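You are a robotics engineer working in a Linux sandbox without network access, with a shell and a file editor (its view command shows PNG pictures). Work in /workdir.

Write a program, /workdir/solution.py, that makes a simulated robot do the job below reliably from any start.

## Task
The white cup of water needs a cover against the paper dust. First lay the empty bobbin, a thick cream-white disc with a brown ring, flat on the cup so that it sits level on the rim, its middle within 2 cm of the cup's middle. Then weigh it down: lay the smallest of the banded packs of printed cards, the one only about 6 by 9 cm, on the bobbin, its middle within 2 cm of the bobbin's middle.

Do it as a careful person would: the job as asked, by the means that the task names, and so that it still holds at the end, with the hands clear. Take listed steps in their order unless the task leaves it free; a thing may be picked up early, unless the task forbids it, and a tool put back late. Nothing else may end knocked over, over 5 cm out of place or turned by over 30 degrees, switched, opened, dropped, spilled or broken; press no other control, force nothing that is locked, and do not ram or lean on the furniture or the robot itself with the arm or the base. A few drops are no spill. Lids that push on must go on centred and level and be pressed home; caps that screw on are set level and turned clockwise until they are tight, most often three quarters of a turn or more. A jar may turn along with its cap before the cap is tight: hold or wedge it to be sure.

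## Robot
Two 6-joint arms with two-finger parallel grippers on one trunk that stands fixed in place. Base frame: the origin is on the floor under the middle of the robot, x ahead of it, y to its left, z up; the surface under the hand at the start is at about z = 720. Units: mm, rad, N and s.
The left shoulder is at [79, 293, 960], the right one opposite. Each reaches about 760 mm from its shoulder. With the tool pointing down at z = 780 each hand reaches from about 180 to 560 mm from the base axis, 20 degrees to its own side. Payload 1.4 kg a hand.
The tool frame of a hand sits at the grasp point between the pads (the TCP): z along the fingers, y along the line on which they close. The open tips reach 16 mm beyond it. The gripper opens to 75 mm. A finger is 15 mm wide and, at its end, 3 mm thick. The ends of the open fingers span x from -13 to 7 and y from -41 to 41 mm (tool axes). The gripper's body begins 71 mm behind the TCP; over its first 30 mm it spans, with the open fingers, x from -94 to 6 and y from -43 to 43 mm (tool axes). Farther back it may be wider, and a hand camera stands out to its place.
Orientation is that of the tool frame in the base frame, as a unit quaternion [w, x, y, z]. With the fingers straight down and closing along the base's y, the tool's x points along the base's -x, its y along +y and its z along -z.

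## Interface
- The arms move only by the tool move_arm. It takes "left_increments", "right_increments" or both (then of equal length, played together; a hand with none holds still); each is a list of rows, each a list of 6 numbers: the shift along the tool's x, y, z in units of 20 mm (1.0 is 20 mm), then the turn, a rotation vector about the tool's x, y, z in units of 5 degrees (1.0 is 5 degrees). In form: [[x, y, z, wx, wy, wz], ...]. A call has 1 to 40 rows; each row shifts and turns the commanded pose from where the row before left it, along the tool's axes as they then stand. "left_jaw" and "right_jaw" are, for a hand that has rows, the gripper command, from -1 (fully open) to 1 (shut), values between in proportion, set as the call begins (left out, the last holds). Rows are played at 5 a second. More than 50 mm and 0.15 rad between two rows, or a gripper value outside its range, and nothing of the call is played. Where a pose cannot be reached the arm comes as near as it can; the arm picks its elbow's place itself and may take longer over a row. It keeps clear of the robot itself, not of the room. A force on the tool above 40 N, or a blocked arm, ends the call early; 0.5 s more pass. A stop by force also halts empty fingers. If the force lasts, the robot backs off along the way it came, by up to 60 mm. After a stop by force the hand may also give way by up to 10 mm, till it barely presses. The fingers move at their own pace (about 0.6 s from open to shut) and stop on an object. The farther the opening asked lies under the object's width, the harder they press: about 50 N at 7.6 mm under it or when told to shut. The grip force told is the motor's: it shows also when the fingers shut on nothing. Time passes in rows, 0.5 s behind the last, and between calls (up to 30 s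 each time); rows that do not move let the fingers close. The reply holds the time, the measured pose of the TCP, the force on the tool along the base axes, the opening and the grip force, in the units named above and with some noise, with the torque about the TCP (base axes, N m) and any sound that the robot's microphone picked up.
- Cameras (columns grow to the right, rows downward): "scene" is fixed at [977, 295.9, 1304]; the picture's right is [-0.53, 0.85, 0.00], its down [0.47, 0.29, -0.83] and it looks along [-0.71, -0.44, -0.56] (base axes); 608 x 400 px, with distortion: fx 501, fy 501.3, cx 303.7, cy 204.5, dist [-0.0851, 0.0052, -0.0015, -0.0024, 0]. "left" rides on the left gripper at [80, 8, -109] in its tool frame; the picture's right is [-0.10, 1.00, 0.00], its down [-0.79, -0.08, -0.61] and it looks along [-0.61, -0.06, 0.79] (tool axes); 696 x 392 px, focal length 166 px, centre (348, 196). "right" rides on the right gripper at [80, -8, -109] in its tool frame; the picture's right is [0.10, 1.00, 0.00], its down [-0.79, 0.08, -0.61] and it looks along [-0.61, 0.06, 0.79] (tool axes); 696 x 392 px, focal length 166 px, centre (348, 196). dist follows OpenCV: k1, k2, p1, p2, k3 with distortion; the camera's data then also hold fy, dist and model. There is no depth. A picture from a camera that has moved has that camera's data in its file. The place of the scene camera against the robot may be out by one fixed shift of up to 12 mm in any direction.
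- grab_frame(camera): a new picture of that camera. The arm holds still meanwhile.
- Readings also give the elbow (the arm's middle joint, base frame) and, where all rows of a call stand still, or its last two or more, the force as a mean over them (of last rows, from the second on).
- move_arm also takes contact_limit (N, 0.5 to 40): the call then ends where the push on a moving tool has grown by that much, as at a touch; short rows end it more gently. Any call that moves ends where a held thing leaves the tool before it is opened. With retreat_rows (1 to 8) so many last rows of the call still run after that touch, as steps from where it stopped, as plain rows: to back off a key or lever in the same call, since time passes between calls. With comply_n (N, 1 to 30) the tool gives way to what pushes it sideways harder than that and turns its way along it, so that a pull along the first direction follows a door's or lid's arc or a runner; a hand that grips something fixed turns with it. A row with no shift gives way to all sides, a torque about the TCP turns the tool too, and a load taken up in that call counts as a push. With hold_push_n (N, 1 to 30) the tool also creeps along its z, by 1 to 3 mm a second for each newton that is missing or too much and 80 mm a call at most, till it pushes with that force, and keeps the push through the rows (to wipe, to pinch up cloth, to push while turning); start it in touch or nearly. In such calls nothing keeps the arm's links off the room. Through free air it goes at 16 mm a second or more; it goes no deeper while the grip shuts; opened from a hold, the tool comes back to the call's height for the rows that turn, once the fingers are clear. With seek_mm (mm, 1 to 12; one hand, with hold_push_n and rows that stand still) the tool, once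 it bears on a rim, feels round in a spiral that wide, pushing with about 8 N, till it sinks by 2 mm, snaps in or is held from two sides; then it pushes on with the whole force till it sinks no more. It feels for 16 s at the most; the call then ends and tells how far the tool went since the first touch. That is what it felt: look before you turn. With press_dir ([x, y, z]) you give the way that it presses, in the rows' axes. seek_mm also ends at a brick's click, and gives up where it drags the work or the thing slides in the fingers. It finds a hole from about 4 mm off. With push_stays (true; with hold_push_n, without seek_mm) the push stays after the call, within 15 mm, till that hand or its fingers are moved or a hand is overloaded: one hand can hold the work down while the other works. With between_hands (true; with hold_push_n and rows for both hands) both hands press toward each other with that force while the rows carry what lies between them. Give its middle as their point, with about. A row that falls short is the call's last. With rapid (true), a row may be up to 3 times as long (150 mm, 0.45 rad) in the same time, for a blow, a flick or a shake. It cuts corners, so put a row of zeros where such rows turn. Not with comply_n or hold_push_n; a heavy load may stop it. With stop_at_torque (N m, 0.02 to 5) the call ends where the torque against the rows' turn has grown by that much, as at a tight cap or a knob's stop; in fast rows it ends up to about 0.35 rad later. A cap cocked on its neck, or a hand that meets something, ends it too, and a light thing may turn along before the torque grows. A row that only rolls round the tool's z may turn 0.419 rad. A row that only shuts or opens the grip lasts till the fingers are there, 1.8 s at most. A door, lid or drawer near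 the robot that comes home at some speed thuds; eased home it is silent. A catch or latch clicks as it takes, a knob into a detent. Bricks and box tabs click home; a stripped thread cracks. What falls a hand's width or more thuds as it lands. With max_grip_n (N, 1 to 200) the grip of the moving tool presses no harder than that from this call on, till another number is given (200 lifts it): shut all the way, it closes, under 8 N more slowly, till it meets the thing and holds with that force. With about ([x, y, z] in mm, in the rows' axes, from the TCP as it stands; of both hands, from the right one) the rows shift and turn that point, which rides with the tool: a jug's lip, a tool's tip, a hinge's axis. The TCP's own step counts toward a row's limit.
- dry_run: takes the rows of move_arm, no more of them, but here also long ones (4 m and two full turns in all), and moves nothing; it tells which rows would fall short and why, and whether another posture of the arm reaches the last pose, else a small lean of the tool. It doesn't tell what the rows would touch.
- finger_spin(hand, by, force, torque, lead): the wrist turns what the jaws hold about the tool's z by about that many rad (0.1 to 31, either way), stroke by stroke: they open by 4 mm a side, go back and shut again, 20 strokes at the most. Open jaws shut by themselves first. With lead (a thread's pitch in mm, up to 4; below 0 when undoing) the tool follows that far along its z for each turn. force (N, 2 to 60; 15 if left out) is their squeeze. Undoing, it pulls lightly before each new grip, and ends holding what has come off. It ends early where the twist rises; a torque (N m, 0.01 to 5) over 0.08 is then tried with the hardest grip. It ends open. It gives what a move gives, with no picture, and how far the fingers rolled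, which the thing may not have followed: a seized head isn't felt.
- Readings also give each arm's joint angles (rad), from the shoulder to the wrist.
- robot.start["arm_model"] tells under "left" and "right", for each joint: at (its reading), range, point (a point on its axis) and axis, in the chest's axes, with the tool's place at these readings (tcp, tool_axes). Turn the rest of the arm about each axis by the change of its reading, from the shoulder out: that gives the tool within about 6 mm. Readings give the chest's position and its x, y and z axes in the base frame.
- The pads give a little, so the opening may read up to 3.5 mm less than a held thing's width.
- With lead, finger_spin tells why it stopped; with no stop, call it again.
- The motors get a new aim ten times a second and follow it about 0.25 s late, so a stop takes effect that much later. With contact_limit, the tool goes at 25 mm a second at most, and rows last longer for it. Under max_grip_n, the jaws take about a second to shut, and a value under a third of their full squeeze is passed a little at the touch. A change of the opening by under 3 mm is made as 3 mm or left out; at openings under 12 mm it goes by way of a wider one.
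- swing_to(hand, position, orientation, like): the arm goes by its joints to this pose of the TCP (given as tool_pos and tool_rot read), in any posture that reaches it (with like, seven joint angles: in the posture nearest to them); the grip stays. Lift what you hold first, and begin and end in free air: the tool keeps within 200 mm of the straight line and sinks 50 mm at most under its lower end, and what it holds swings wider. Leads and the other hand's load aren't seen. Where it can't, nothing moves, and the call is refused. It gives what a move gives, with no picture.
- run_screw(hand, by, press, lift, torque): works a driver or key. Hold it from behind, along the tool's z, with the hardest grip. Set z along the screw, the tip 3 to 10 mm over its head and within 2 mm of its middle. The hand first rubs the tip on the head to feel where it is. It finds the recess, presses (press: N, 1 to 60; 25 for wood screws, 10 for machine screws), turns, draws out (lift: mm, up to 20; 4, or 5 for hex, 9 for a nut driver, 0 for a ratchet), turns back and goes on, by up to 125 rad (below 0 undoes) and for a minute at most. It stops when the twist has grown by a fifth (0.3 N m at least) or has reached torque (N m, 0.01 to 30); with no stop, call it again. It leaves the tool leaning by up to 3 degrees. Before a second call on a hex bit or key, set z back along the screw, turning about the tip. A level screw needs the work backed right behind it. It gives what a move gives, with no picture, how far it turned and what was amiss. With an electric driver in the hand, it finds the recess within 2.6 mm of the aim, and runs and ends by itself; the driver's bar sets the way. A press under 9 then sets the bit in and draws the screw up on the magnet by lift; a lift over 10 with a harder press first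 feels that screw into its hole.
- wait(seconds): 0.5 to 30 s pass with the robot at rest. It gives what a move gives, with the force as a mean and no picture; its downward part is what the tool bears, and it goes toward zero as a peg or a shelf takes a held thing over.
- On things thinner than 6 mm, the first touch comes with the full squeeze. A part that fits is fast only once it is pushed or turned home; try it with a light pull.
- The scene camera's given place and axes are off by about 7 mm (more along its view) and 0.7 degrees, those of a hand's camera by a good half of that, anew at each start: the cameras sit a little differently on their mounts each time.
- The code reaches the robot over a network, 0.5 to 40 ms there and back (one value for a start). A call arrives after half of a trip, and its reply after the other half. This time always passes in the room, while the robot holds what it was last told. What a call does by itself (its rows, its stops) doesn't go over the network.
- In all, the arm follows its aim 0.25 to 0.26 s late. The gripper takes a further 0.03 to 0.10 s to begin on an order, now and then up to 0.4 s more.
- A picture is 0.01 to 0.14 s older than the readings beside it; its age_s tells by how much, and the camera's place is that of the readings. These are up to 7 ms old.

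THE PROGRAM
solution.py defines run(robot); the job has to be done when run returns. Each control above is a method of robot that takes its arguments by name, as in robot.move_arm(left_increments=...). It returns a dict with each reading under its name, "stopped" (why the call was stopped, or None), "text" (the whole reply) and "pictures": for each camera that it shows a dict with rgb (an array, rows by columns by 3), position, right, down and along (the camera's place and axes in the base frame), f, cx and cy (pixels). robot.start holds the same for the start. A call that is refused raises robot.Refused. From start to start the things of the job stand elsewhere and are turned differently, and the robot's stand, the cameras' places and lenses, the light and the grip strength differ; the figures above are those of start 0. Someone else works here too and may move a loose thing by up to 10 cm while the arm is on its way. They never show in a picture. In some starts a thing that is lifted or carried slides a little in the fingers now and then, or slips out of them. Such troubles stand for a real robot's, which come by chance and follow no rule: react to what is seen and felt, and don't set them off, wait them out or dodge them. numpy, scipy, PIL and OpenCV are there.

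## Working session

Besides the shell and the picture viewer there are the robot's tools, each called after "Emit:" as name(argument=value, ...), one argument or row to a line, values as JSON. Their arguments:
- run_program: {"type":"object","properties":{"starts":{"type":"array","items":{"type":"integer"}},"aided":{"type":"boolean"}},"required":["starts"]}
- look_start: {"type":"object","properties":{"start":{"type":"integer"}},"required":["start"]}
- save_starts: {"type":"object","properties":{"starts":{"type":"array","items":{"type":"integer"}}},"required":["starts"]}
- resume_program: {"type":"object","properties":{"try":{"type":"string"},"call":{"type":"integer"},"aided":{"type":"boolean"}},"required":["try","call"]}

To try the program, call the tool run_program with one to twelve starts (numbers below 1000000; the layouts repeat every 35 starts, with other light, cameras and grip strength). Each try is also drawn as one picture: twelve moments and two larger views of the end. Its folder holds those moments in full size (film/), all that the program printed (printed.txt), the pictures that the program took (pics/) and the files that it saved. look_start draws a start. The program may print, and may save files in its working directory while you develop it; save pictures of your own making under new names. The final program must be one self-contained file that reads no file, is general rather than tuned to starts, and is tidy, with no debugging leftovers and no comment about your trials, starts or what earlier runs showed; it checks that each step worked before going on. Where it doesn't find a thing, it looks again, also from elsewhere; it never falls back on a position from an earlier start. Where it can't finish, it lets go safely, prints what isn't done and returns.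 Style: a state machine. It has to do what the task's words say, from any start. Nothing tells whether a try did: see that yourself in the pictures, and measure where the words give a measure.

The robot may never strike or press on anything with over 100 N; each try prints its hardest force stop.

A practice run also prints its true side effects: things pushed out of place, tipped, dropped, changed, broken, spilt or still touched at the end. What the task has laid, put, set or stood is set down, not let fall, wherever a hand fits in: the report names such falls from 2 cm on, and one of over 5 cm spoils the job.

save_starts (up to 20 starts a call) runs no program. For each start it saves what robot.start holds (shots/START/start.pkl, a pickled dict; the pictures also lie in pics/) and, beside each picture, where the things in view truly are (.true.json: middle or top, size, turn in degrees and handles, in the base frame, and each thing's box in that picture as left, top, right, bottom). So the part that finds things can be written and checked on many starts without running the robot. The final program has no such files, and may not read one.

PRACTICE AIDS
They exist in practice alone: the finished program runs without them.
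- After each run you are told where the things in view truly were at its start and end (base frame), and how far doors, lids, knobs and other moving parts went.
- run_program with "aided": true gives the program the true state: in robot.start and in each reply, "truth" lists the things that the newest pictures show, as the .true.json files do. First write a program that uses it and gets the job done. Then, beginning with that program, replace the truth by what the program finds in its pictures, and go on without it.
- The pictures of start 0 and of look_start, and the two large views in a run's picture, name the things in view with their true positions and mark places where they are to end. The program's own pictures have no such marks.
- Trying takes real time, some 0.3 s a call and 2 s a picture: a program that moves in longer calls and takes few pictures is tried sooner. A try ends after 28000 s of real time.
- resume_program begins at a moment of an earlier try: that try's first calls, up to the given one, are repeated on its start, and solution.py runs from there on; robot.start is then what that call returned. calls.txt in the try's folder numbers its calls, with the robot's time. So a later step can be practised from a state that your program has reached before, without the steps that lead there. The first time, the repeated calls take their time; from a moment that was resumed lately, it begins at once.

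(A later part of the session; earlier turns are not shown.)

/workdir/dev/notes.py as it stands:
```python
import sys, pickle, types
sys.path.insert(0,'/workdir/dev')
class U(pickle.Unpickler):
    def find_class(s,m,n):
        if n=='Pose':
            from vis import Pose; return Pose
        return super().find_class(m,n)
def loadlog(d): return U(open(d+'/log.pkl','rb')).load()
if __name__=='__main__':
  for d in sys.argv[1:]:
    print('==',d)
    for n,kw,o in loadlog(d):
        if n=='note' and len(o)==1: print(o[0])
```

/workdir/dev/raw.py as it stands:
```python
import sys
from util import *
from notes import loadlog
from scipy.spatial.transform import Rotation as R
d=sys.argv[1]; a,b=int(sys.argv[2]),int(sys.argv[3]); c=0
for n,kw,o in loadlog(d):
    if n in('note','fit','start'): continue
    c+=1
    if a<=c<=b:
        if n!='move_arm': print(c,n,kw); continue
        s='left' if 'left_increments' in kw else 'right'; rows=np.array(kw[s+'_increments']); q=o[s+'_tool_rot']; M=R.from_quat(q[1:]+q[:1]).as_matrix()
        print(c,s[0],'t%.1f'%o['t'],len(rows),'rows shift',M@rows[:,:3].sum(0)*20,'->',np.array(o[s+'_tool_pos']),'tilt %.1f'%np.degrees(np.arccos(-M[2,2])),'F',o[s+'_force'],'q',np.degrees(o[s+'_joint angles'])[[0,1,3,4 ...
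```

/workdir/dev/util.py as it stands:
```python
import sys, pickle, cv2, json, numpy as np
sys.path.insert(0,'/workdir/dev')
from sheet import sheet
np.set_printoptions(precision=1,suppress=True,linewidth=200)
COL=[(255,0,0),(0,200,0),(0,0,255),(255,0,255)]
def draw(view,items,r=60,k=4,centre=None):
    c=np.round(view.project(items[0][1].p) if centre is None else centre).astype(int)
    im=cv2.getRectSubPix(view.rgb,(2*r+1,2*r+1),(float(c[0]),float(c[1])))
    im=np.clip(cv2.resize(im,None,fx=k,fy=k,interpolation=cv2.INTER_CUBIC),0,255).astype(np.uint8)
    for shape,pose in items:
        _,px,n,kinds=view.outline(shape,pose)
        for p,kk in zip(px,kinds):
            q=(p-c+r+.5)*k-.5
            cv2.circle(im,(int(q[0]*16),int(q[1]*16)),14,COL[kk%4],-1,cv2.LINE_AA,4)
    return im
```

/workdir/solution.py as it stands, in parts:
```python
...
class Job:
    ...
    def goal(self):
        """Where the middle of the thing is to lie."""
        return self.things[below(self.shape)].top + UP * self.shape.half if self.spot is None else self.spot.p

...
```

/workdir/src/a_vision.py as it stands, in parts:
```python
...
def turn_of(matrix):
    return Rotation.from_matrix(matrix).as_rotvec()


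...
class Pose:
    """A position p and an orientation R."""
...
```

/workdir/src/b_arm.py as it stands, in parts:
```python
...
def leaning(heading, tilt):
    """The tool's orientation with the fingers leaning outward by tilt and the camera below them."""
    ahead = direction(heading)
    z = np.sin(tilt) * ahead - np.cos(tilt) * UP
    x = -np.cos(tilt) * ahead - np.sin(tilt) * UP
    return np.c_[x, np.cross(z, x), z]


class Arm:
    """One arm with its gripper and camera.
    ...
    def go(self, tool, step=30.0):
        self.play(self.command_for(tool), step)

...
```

View /workdir/view/m1.png

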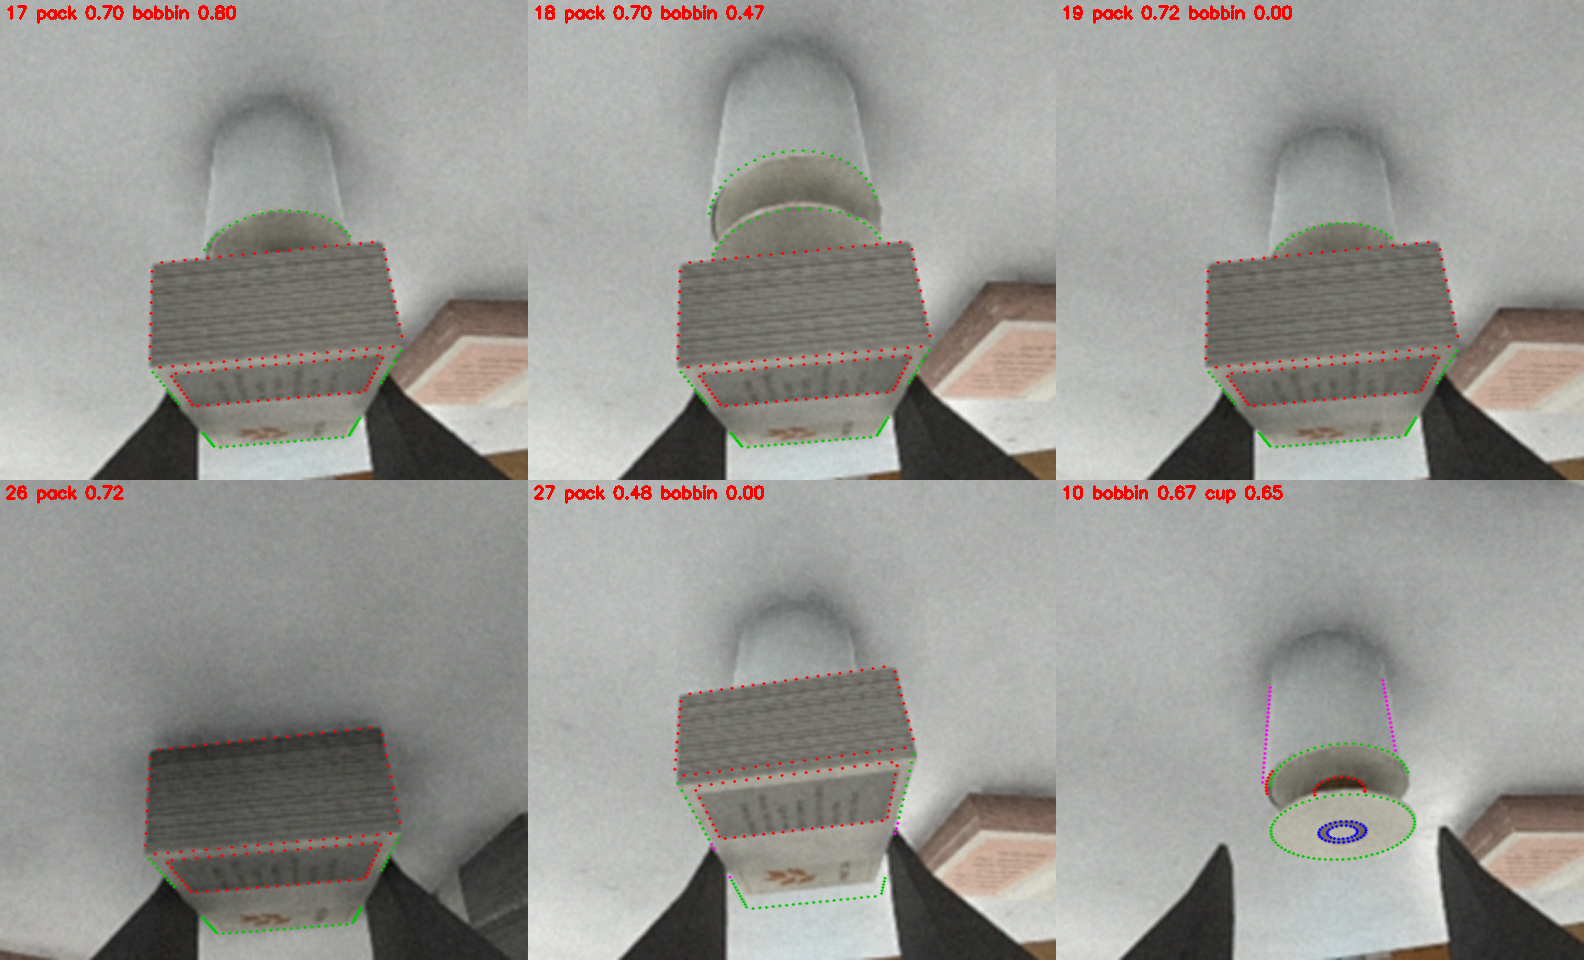

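View /workdir/view/m.png

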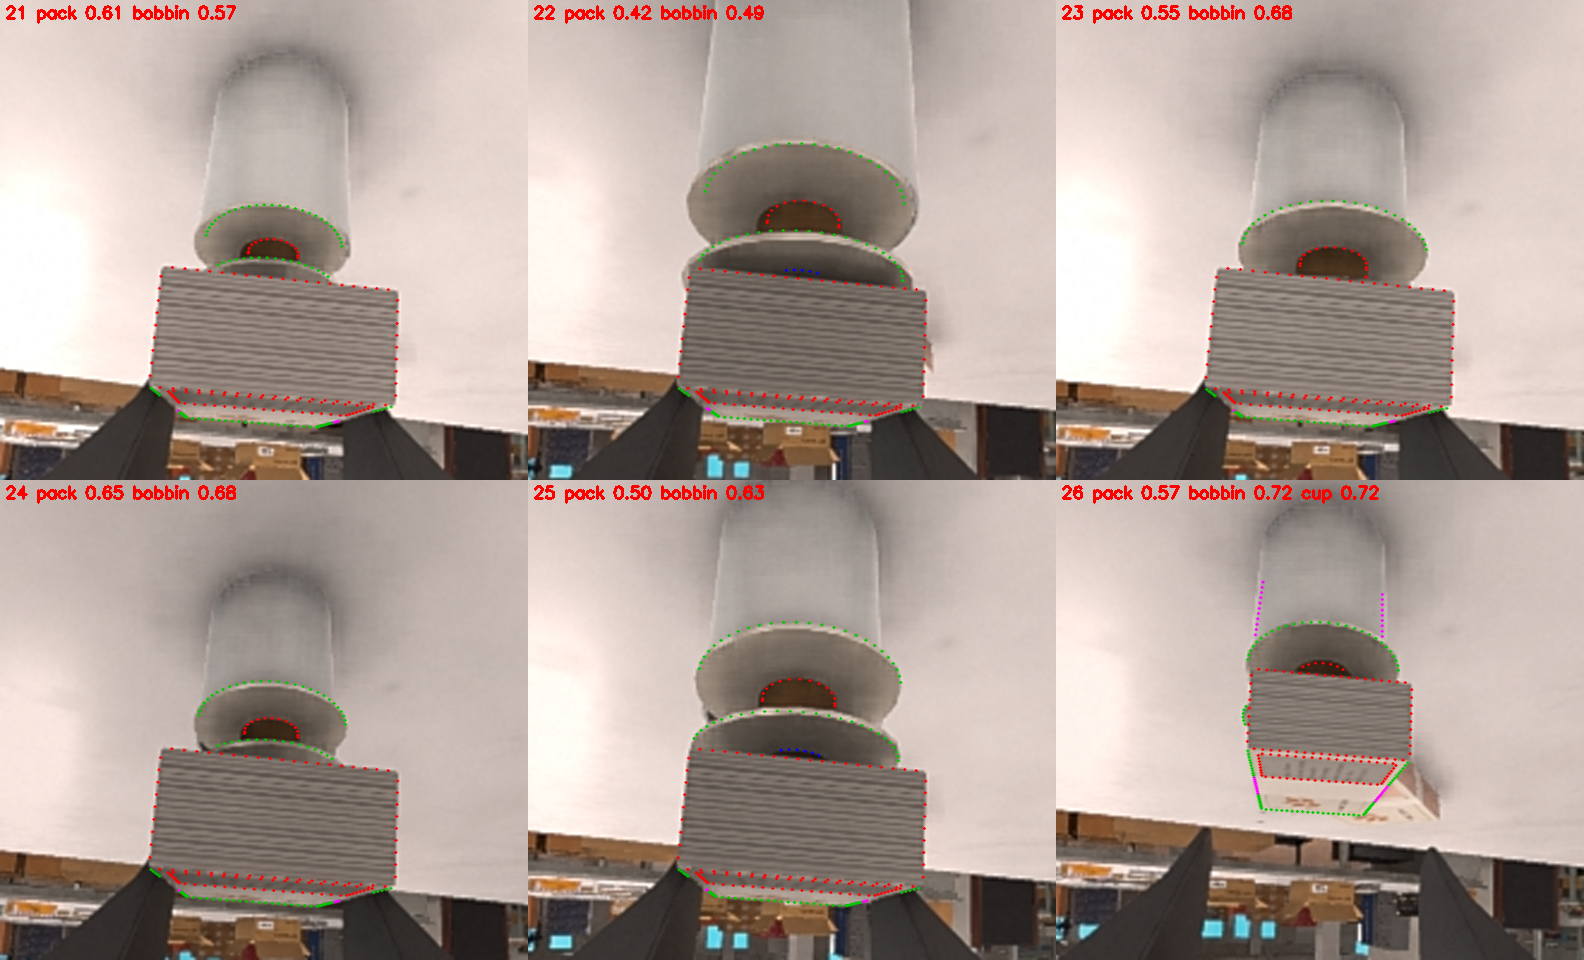

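```bash
cd /workdir && python3 dev/raw.py runs/007_start7 70 75 | cut -c1-330;  python3 dev/raw.py runs/007_start7 128 133 | cut -c1-330; python3 dev/raw.py runs/007_start7 179 184 | cut -c1-330; python3 dev/raw.py runs/007_start7 204 211| cut -c1-330; python3 dev/raw.py runs/007_start7 230 236| cut -c1-330; python3 - <<'EOF'
import sys; sys.path.insert(0,'/workdir/dev')
from notes import loadlog
L=[x for x in loadlog('/workdir/runs/007_start7') if x[0] not in('note','fit','start')]
for c in (181,182,183,233): print(c,L[c-1][2]['text'][:700].replace('\n',' | '))
EOF
```

```text
70 l t68.2 5 rows shift [0. 0. 0.] -> [479.  174.8 750.9] tilt 35.2 F [-3.3, 1.5, 1.4] q [ 23.3  41.9 105.5  14.9 120.8  66.5] open 59.7  
71 grab_frame {'camera': 'left'}
72 l t70.0 4 rows shift [ 3.6 -2.6 34.6] -> [471.4 176.6 769.7] tilt 34.4 F [4.0, -1.9, -3.7] q [ 23.4  38.9 105.1  20.1 120.9  66.6] open 59.7  
73 l t71.7 6 rows shift [ -2.5  -0.3 112.8] -> [466.9 178.4 882.7] tilt 33.7 F [-0.5, 0.4, -4.9] q [ 23.5  27.1  94.7  44.  120.8  66.4] open 59.7  
74 l t74.8 13 rows shift [ -29.7 -116.5    0.3] -> [522.4  63.9 891.8] tilt 34.4 F [-1.3, 1.6, 0.3] q [25.7 36.  81.2 28.6 86.3  1.7] open 59.7  
75 grab_frame {'camera': 'left'}
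128 l t127.0 5 rows shift [0. 0. 0.] -> [480.4 176.5 749.2] tilt 34.6 F [-0.8, 0.0, 1.4] q [ 22.6  41.7 106.6  12.8 119.6  65.1] open 59.7  
129 grab_frame {'camera': 'left'}
130 l t128.6 4 rows shift [ 3.1 -1.2 34.5] -> [472.4 180.6 768.2] tilt 33.8 F [-1.7, 0.9, -2.9] q [ 22.5  38.5 106.2  18.3 119.6  65. ] open 60.3  
131 l t130.3 6 rows shift [ -2.4   2.1 112.4] -> [467.8 182.5 880.1] tilt 32.8 F [-1.1, 0.1, -3.7] q [ 22.5  26.8  95.7  42.5 119.5  65.1] open 59.2  
132 l t133.5 13 rows shift [ -25.9 -112.4    1.4] -> [521.1  73.3 888. ] tilt 34.0 F [-9.9, 3.9, -2.0] q [24.3 35.5 82.9 28.  84.8  2.1] open 59.2  
133 grab_frame {'camera': 'left'}
179 l t180.5 5 rows shift [0. 0. 0.] -> [483.6 174.5 750.3] tilt 35.0 F [-1.6, 0.2, 1.2] q [ 22.5  41.6 106.8  11.4 119.2  64.2] open 59.7  
180 grab_frame {'camera': 'left'}
181 l t181.9 3 rows shift [-0.8 -0.3 29.8] -> [476.8 177.4 769. ] tilt 34.2 F [0.8, -0.8, -3.2] q [ 22.5  38.3 106.6  16.4 119.2  64.2] open 59.7  
182 l t184.6 6 rows shift [ -3.8   1.9 111.3] -> [475.6 178.2 861.8] tilt 33.7 F [-2.1, 0.8, 0.4] q [ 22.4  27.8  99.1  35.1 119.1  64.2] open 20.3 stopped in row 5 (left hand): the held thing left the tool; the commanded pose is now the measured one 
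183 wait {'seconds': 0.5}
184 l t187.6 5 rows shift [0. 0. 0.] -> [475.3 178.2 861.9] tilt 33.8 F [-1.6, 1.2, -1.5] q [ 22.5  27.7  99.1  35.2 119.1  64.1] open 75.1  
204 l t208.9 5 rows shift [0. 0. 0.] -> [475.  179.3 751. ] tilt 34.4 F [-1.7, 0.9, 1.5] q [ 22.7  41.1 106.8  14.9 120.2  67.6] open 59.7  
205 grab_frame {'camera': 'left'}
206 l t210.5 4 rows shift [-0.1 -1.1 32.2] -> [469.3 181.  772.3] tilt 33.7 F [0.7, 0.8, -3.8] q [ 22.7  37.9 105.9  20.5 120.3  67.6] open 60.3  
207 l t212.2 6 rows shift [ -1.4  -0.2 112.2] -> [466.  183.  882.4] tilt 33.2 F [0.3, 0.3, -3.1] q [ 22.7  26.4  95.6  43.7 120.2  67.4] open 59.2  
208 l t214.8 13 rows shift [  45.1 -104.     0.2] -> [497.3 128.3 895.6] tilt 34.0 F [-1.3, 0.8, -2.2] q [ 24.   26.3  94.8  28.  105.   31.3] open 31.3 stopped in row 7 (left hand): the held thing left the tool; the commanded pose is now the measured one [('heard', 'thud')]
209 wait {'seconds': 0.5}
210 l t217.8 7 rows shift [-39.4  39.3  -0.6] -> [471.5 177.2 887.5] tilt 34.5 F [1.1, -1.0, -2.3] q [ 23.2  25.3  96.7  40.9 120.4  67.8] open 0.0  
211 wait {'seconds': 0.5}
230 l t242.0 5 rows shift [0. 0. 0.] -> [487.8 130.7 756.4] tilt 39.5 F [-3.1, 1.2, 0.5] q [ 26.2  39.7 112.7  -6.3 111.5  35.8] open 59.7  
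231 grab_frame {'camera': 'left'}
232 l t243.7 4 rows shift [-0.1 -1.8 32.5] -> [480.6 132.5 774.1] tilt 38.0 F [2.5, -1.1, -3.9] q [ 26.4  36.2 112.4  -0.7 111.5  35.8] open 59.7  
233 l t246.2 6 rows shift [ -3.5   0.5 112.8] -> [477.6 133.6 890.8] tilt 37.1 F [-0.8, 0.6, -1.8] q [ 26.3  22.2 102.8  23.8 111.2  35.6] open 36.0 stopped in row 6 (left hand): the held thing left the tool; the commanded pose is now the measured one [('heard', 'thud')]
234 wait {'seconds': 0.5}
235 l t247.9 1 rows shift [10.1 -1.6  0.5] -> [488.3 130.3 895.4] tilt 39.5 F [2.2, -1.9, 1.0] q [ 26.1  22.2 102.9  20.7 111.   35.6] open 0.0  
236 wait {'seconds': 0.5}
181 t: 181.9 | left_tool_pos: [476.8, 177.4, 769.0] | left_tool_rot: [0.285, -0.378, 0.878, 0.072] | left_force: [0.8, -0.8, -3.2] | left_torque: [-0.03, -0.12, 0.02] | left_opening: 59.7 | left_finger_force: 21.5 | left_joint angles: [0.393, 0.668, 0.0, 1.861, 0.286, 2.08, 1.121] | left_elbow: [229.9, 230.0, 1167.1] | right_tool_pos: [298.9, -450.2, 1000.3] | right_tool_rot: [0.217, 0.193, 0.956, -0.046] | right_force: [-0.5, 0.8, 0.0] | right_torque: [0.0, 0.04, -0.02] | right_opening: 75.1 | right_finger_force: 0.1 | right_joint angles: [-0.579, -0.202, 0.0, 1.943, 0.96, 1.497, -0.164] | right_elbow: [31.9, -281.8, 1218.9] | left joints allow a turn about the tool's z of: [3.316, -0.873] | chest position: [-0.1, -0.0, 959.9] | ch
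182 t: 184.6 | left_tool_pos: [475.6, 178.2, 861.8] | left_tool_rot: [0.28, -0.378, 0.879, 0.076] | left_force: [-2.1, 0.8, 0.4] | left_torque: [0.03, 0.0, -0.01] | left_opening: 20.3 | left_finger_force: 0.0 | left_joint angles: [0.391, 0.485, 0.0, 1.73, 0.613, 2.079, 1.121] | left_elbow: [191.9, 245.0, 1194.1] | right_tool_pos: [298.9, -450.2, 1000.4] | right_tool_rot: [0.217, 0.193, 0.956, -0.046] | right_force: [0.3, 0.3, -0.1] | right_torque: [-0.04, -0.01, 0.01] | right_opening: 75.1 | right_finger_force: 0.0 | right_joint angles: [-0.579, -0.202, 0.0, 1.943, 0.96, 1.497, -0.164] | right_elbow: [31.9, -281.8, 1218.9] | left joints allow a turn about the tool's z of: [3.316, -0.873] | chest position: [-0.1, -0.0, 959.9] | chest
183 t: 185.7 | left_tool_pos: [475.4, 177.7, 862.1] | left_tool_rot: [0.28, -0.377, 0.879, 0.076] | left_force: [2.8, -0.9, -0.5] | left_mean force: [-1.42, 0.48, -0.22] | left_torque: [-0.03, -0.02, 0.01] | left_opening: 0.0 | left_finger_force: 44.2 | left_joint angles: [0.393, 0.483, 0.0, 1.73, 0.613, 2.079, 1.121] | left_elbow: [191.9, 245.0, 1194.1] | right_tool_pos: [298.9, -450.2, 1000.4] | right_tool_rot: [0.217, 0.193, 0.956, -0.046] | right_force: [-0.2, -0.1, 0.8] | right_mean force: [-0.1, -0.02, 0.19] | right_torque: [0.02, 0.0, 0.0] | right_opening: 75.1 | right_finger_force: 0.0 | right_joint angles: [-0.579, -0.202, 0.0, 1.943, 0.96, 1.497, -0.164] | right_elbow: [31.9, -281.8, 1218.9] | chest position: [-0.1, -0.0, 
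233 t: 246.2 | left_tool_pos: [477.6, 133.6, 890.8] | left_tool_rot: [0.318, -0.126, 0.94, 0.015] | left_force: [-0.8, 0.6, -1.8] | left_torque: [-0.03, -0.04, 0.03] | left_opening: 36.0 | left_finger_force: 0.1 | left_joint angles: [0.459, 0.387, 0.0, 1.794, 0.415, 1.941, 0.621] | left_elbow: [166.9, 247.0, 1204.2] | right_tool_pos: [298.9, -450.2, 1000.4] | right_tool_rot: [0.217, 0.193, 0.956, -0.046] | right_force: [-0.2, -0.8, 0.1] | right_torque: [-0.01, -0.02, -0.02] | right_opening: 75.1 | right_finger_force: 0.0 | right_joint angles: [-0.579, -0.202, 0.0, 1.943, 0.96, 1.497, -0.164] | right_elbow: [31.9, -281.8, 1218.9] | left joints allow a turn about the tool's z of: [2.793, -1.396] | chest position: [-0.1, -0.0, 959.9]
```

View /workdir/runs/007_start7/film.png

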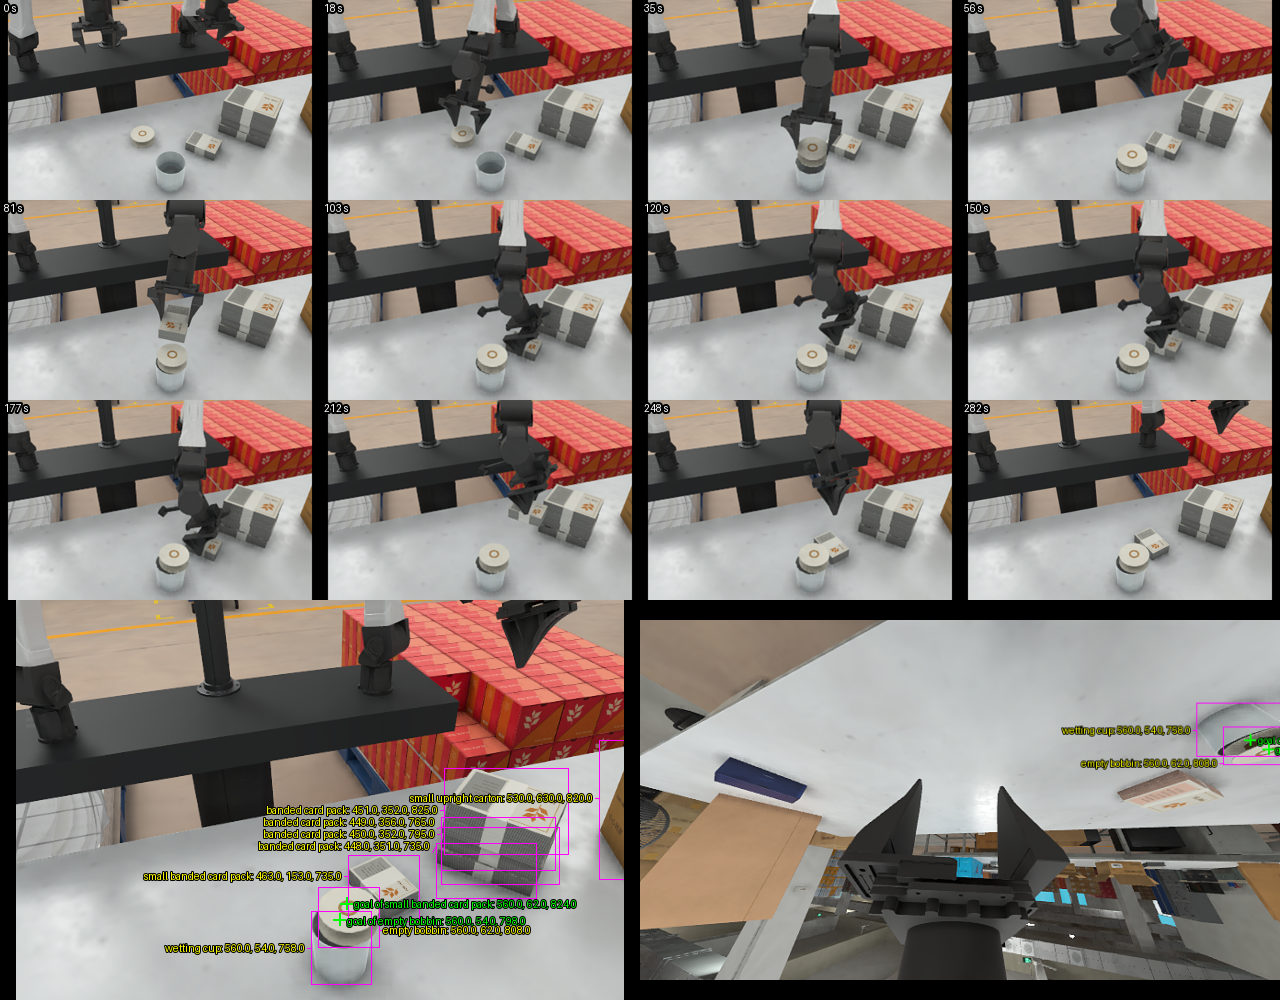

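```bash
cd /workdir && cat src/a_vision.py src/b_arm.py > solution.py && cat >> solution.py <<'EOF'

def run(robot):
    np.set_printoptions(precision=0,suppress=True)
    arm=Arm(robot,'right'); left=Arm(robot,'left')
    left.go(Pose([300,450,1000],leaning(.4,.45)))
    arm.go(Pose([420,-200,900],leaning(.3,.57)))
    for h,t in ((0,33),(45,33),(20,10)):
      for y in (-300,-200,-80):
        out=[]
        for z in (745,805,880,940):
            lo,hi=120.,376.; last=''
            for i in range(5):
                r=(lo+hi)/2; goal=Pose([r,y,z],leaning(np.radians(h),np.radians(t)))
                spin=turn_of(arm.command.R.T@goal.R)
                row=np.r_[(goal.p-arm.command.p)@arm.command.R/20,np.degrees(spin)/5].tolist()
                o=robot.dry_run(right_increments=[row])
                if any('short' in k for k in o): lo=r; last=o['text'].split('row 1: ')[1][8:26]
                else: hi=r
            goal.p[0]=hi
            out.append(f'z{z} x{hi:.0f} cam{(goal@arm.mount).p} {last}')
        print(h,t,y,' | '.join(out))
EOF
```

```text
(no output)
```

Emit:
run_program(
  starts=[3],
  aided=true,
)

```text
start 3: the program ran to its end; ended at 9 s after 182 calls; force stops 0; side effects: none; picture: runs/008_start3/film.png
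truly, at the start (base frame, mm): empty bobbin middle [294.0, -184.0, 733.0], turned 179.0 degrees; wetting cup middle [666.0, -229.0, 758.0], turned -40.0 degrees; small banded card pack middle [488.0, -39.0, 735.0], turned -138.0 degrees; banded card pack middle [451.0, 119.0, 825.0], turned -142.0 degrees; banded card pack middle [450.0, 119.0, 795.0], turned -141.0 degrees; banded card pack middle [449.0, 123.0, 765.0], turned -140.0 degrees; banded card pack middle [448.0, 118.0, 735.0], turned -139.0 degrees
truly, at the end (base frame, mm): empty bobbin middle [294.0, -184.0, 733.0], turned 179.0 degrees; wetting cup middle [666.0, -229.0, 758.0], turned -40.0 degrees; small banded card pack middle [488.0, -39.0, 735.0], turned -138.0 degrees; banded card pack middle [451.0, 119.0, 825.0], turned -142.0 degrees; banded card pack middle [450.0, 119.0, 795.0], turned -141.0 degrees; banded card pack middle [449.0, 123.0, 765.0], turned -140.0 degrees; banded card pack middle [448.0, 118.0, 735.0], turned -139.0 degrees; small upright carton middle [530.0, 680.0, 820.0], turned -110.0 degrees
0 33 -300 z745 x320 cam[ 193. -308.  793.] would meet the rob | z805 x320 cam[ 193. -308.  853.] would meet the rob | z880 x280 cam[ 153. -308.  928.] would meet the rob | z940 x272 cam[ 145. -308.  988.] would meet the rob
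0 33 -200 z745 x320 cam[ 193. -208.  793.] would meet the rob | z805 x320 cam[ 193. -208.  853.] would meet the rob | z880 x144 cam[  17. -208.  928.] would meet the rob | z940 x136 cam[   9. -208.  988.] would meet the rob
0 33 -80 z745 x320 cam[193. -88. 793.] would meet the rob | z805 x320 cam[193. -88. 853.] would meet the rob | z880 x128 cam[  1. -88. 928.]  | z940 x128 cam[  1. -88. 988.] 
45 33 -300 z745 x272 cam[ 188. -396.  793.] would meet the rob | z805 x272 cam[ 188. -396.  853.] would meet the rob | z880 x184 cam[ 100. -396.  928.] would meet the rob | z940 x176 cam[  92. -396.  988.] would meet the rob
45 33 -200 z745 x272 cam[ 188. -296.  793.] would meet the rob | z805 x272 cam[ 188. -296.  853.] would meet the rob | z880 x232 cam[ 148. -296.  928.] would meet the rob | z940 x224 cam[ 140. -296.  988.] would meet the rob
45 33 -80 z745 x272 cam[ 188. -176.  793.] would meet the rob | z805 x272 cam[ 188. -176.  853.] would meet the rob | z880 x128 cam[  44. -176.  928.]  | z940 x128 cam[  44. -176.  988.] 
20 10 -300 z745 x280 cam[ 191. -341.  839.] would meet the rob | z805 x200 cam[ 111. -341.  899.] would meet the rob | z880 x216 cam[ 127. -341.  974.] would meet the rob | z940 x176 cam[  87. -341. 1034.] would meet the rob
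20 10 -200 z745 x280 cam[ 191. -241.  839.] would meet the rob | z805 x200 cam[ 111. -241.  899.] would meet the rob | z880 x208 cam[ 119. -241.  974.] would meet the rob | z940 x128 cam[  39. -241. 1034.] 
20 10 -80 z745 x280 cam[ 191. -121.  839.] would meet the rob | z805 x200 cam[ 111. -121.  899.] would meet the rob | z880 x128 cam[  39. -121.  974.]  | z940 x128 cam[  39. -121. 1034.]
```

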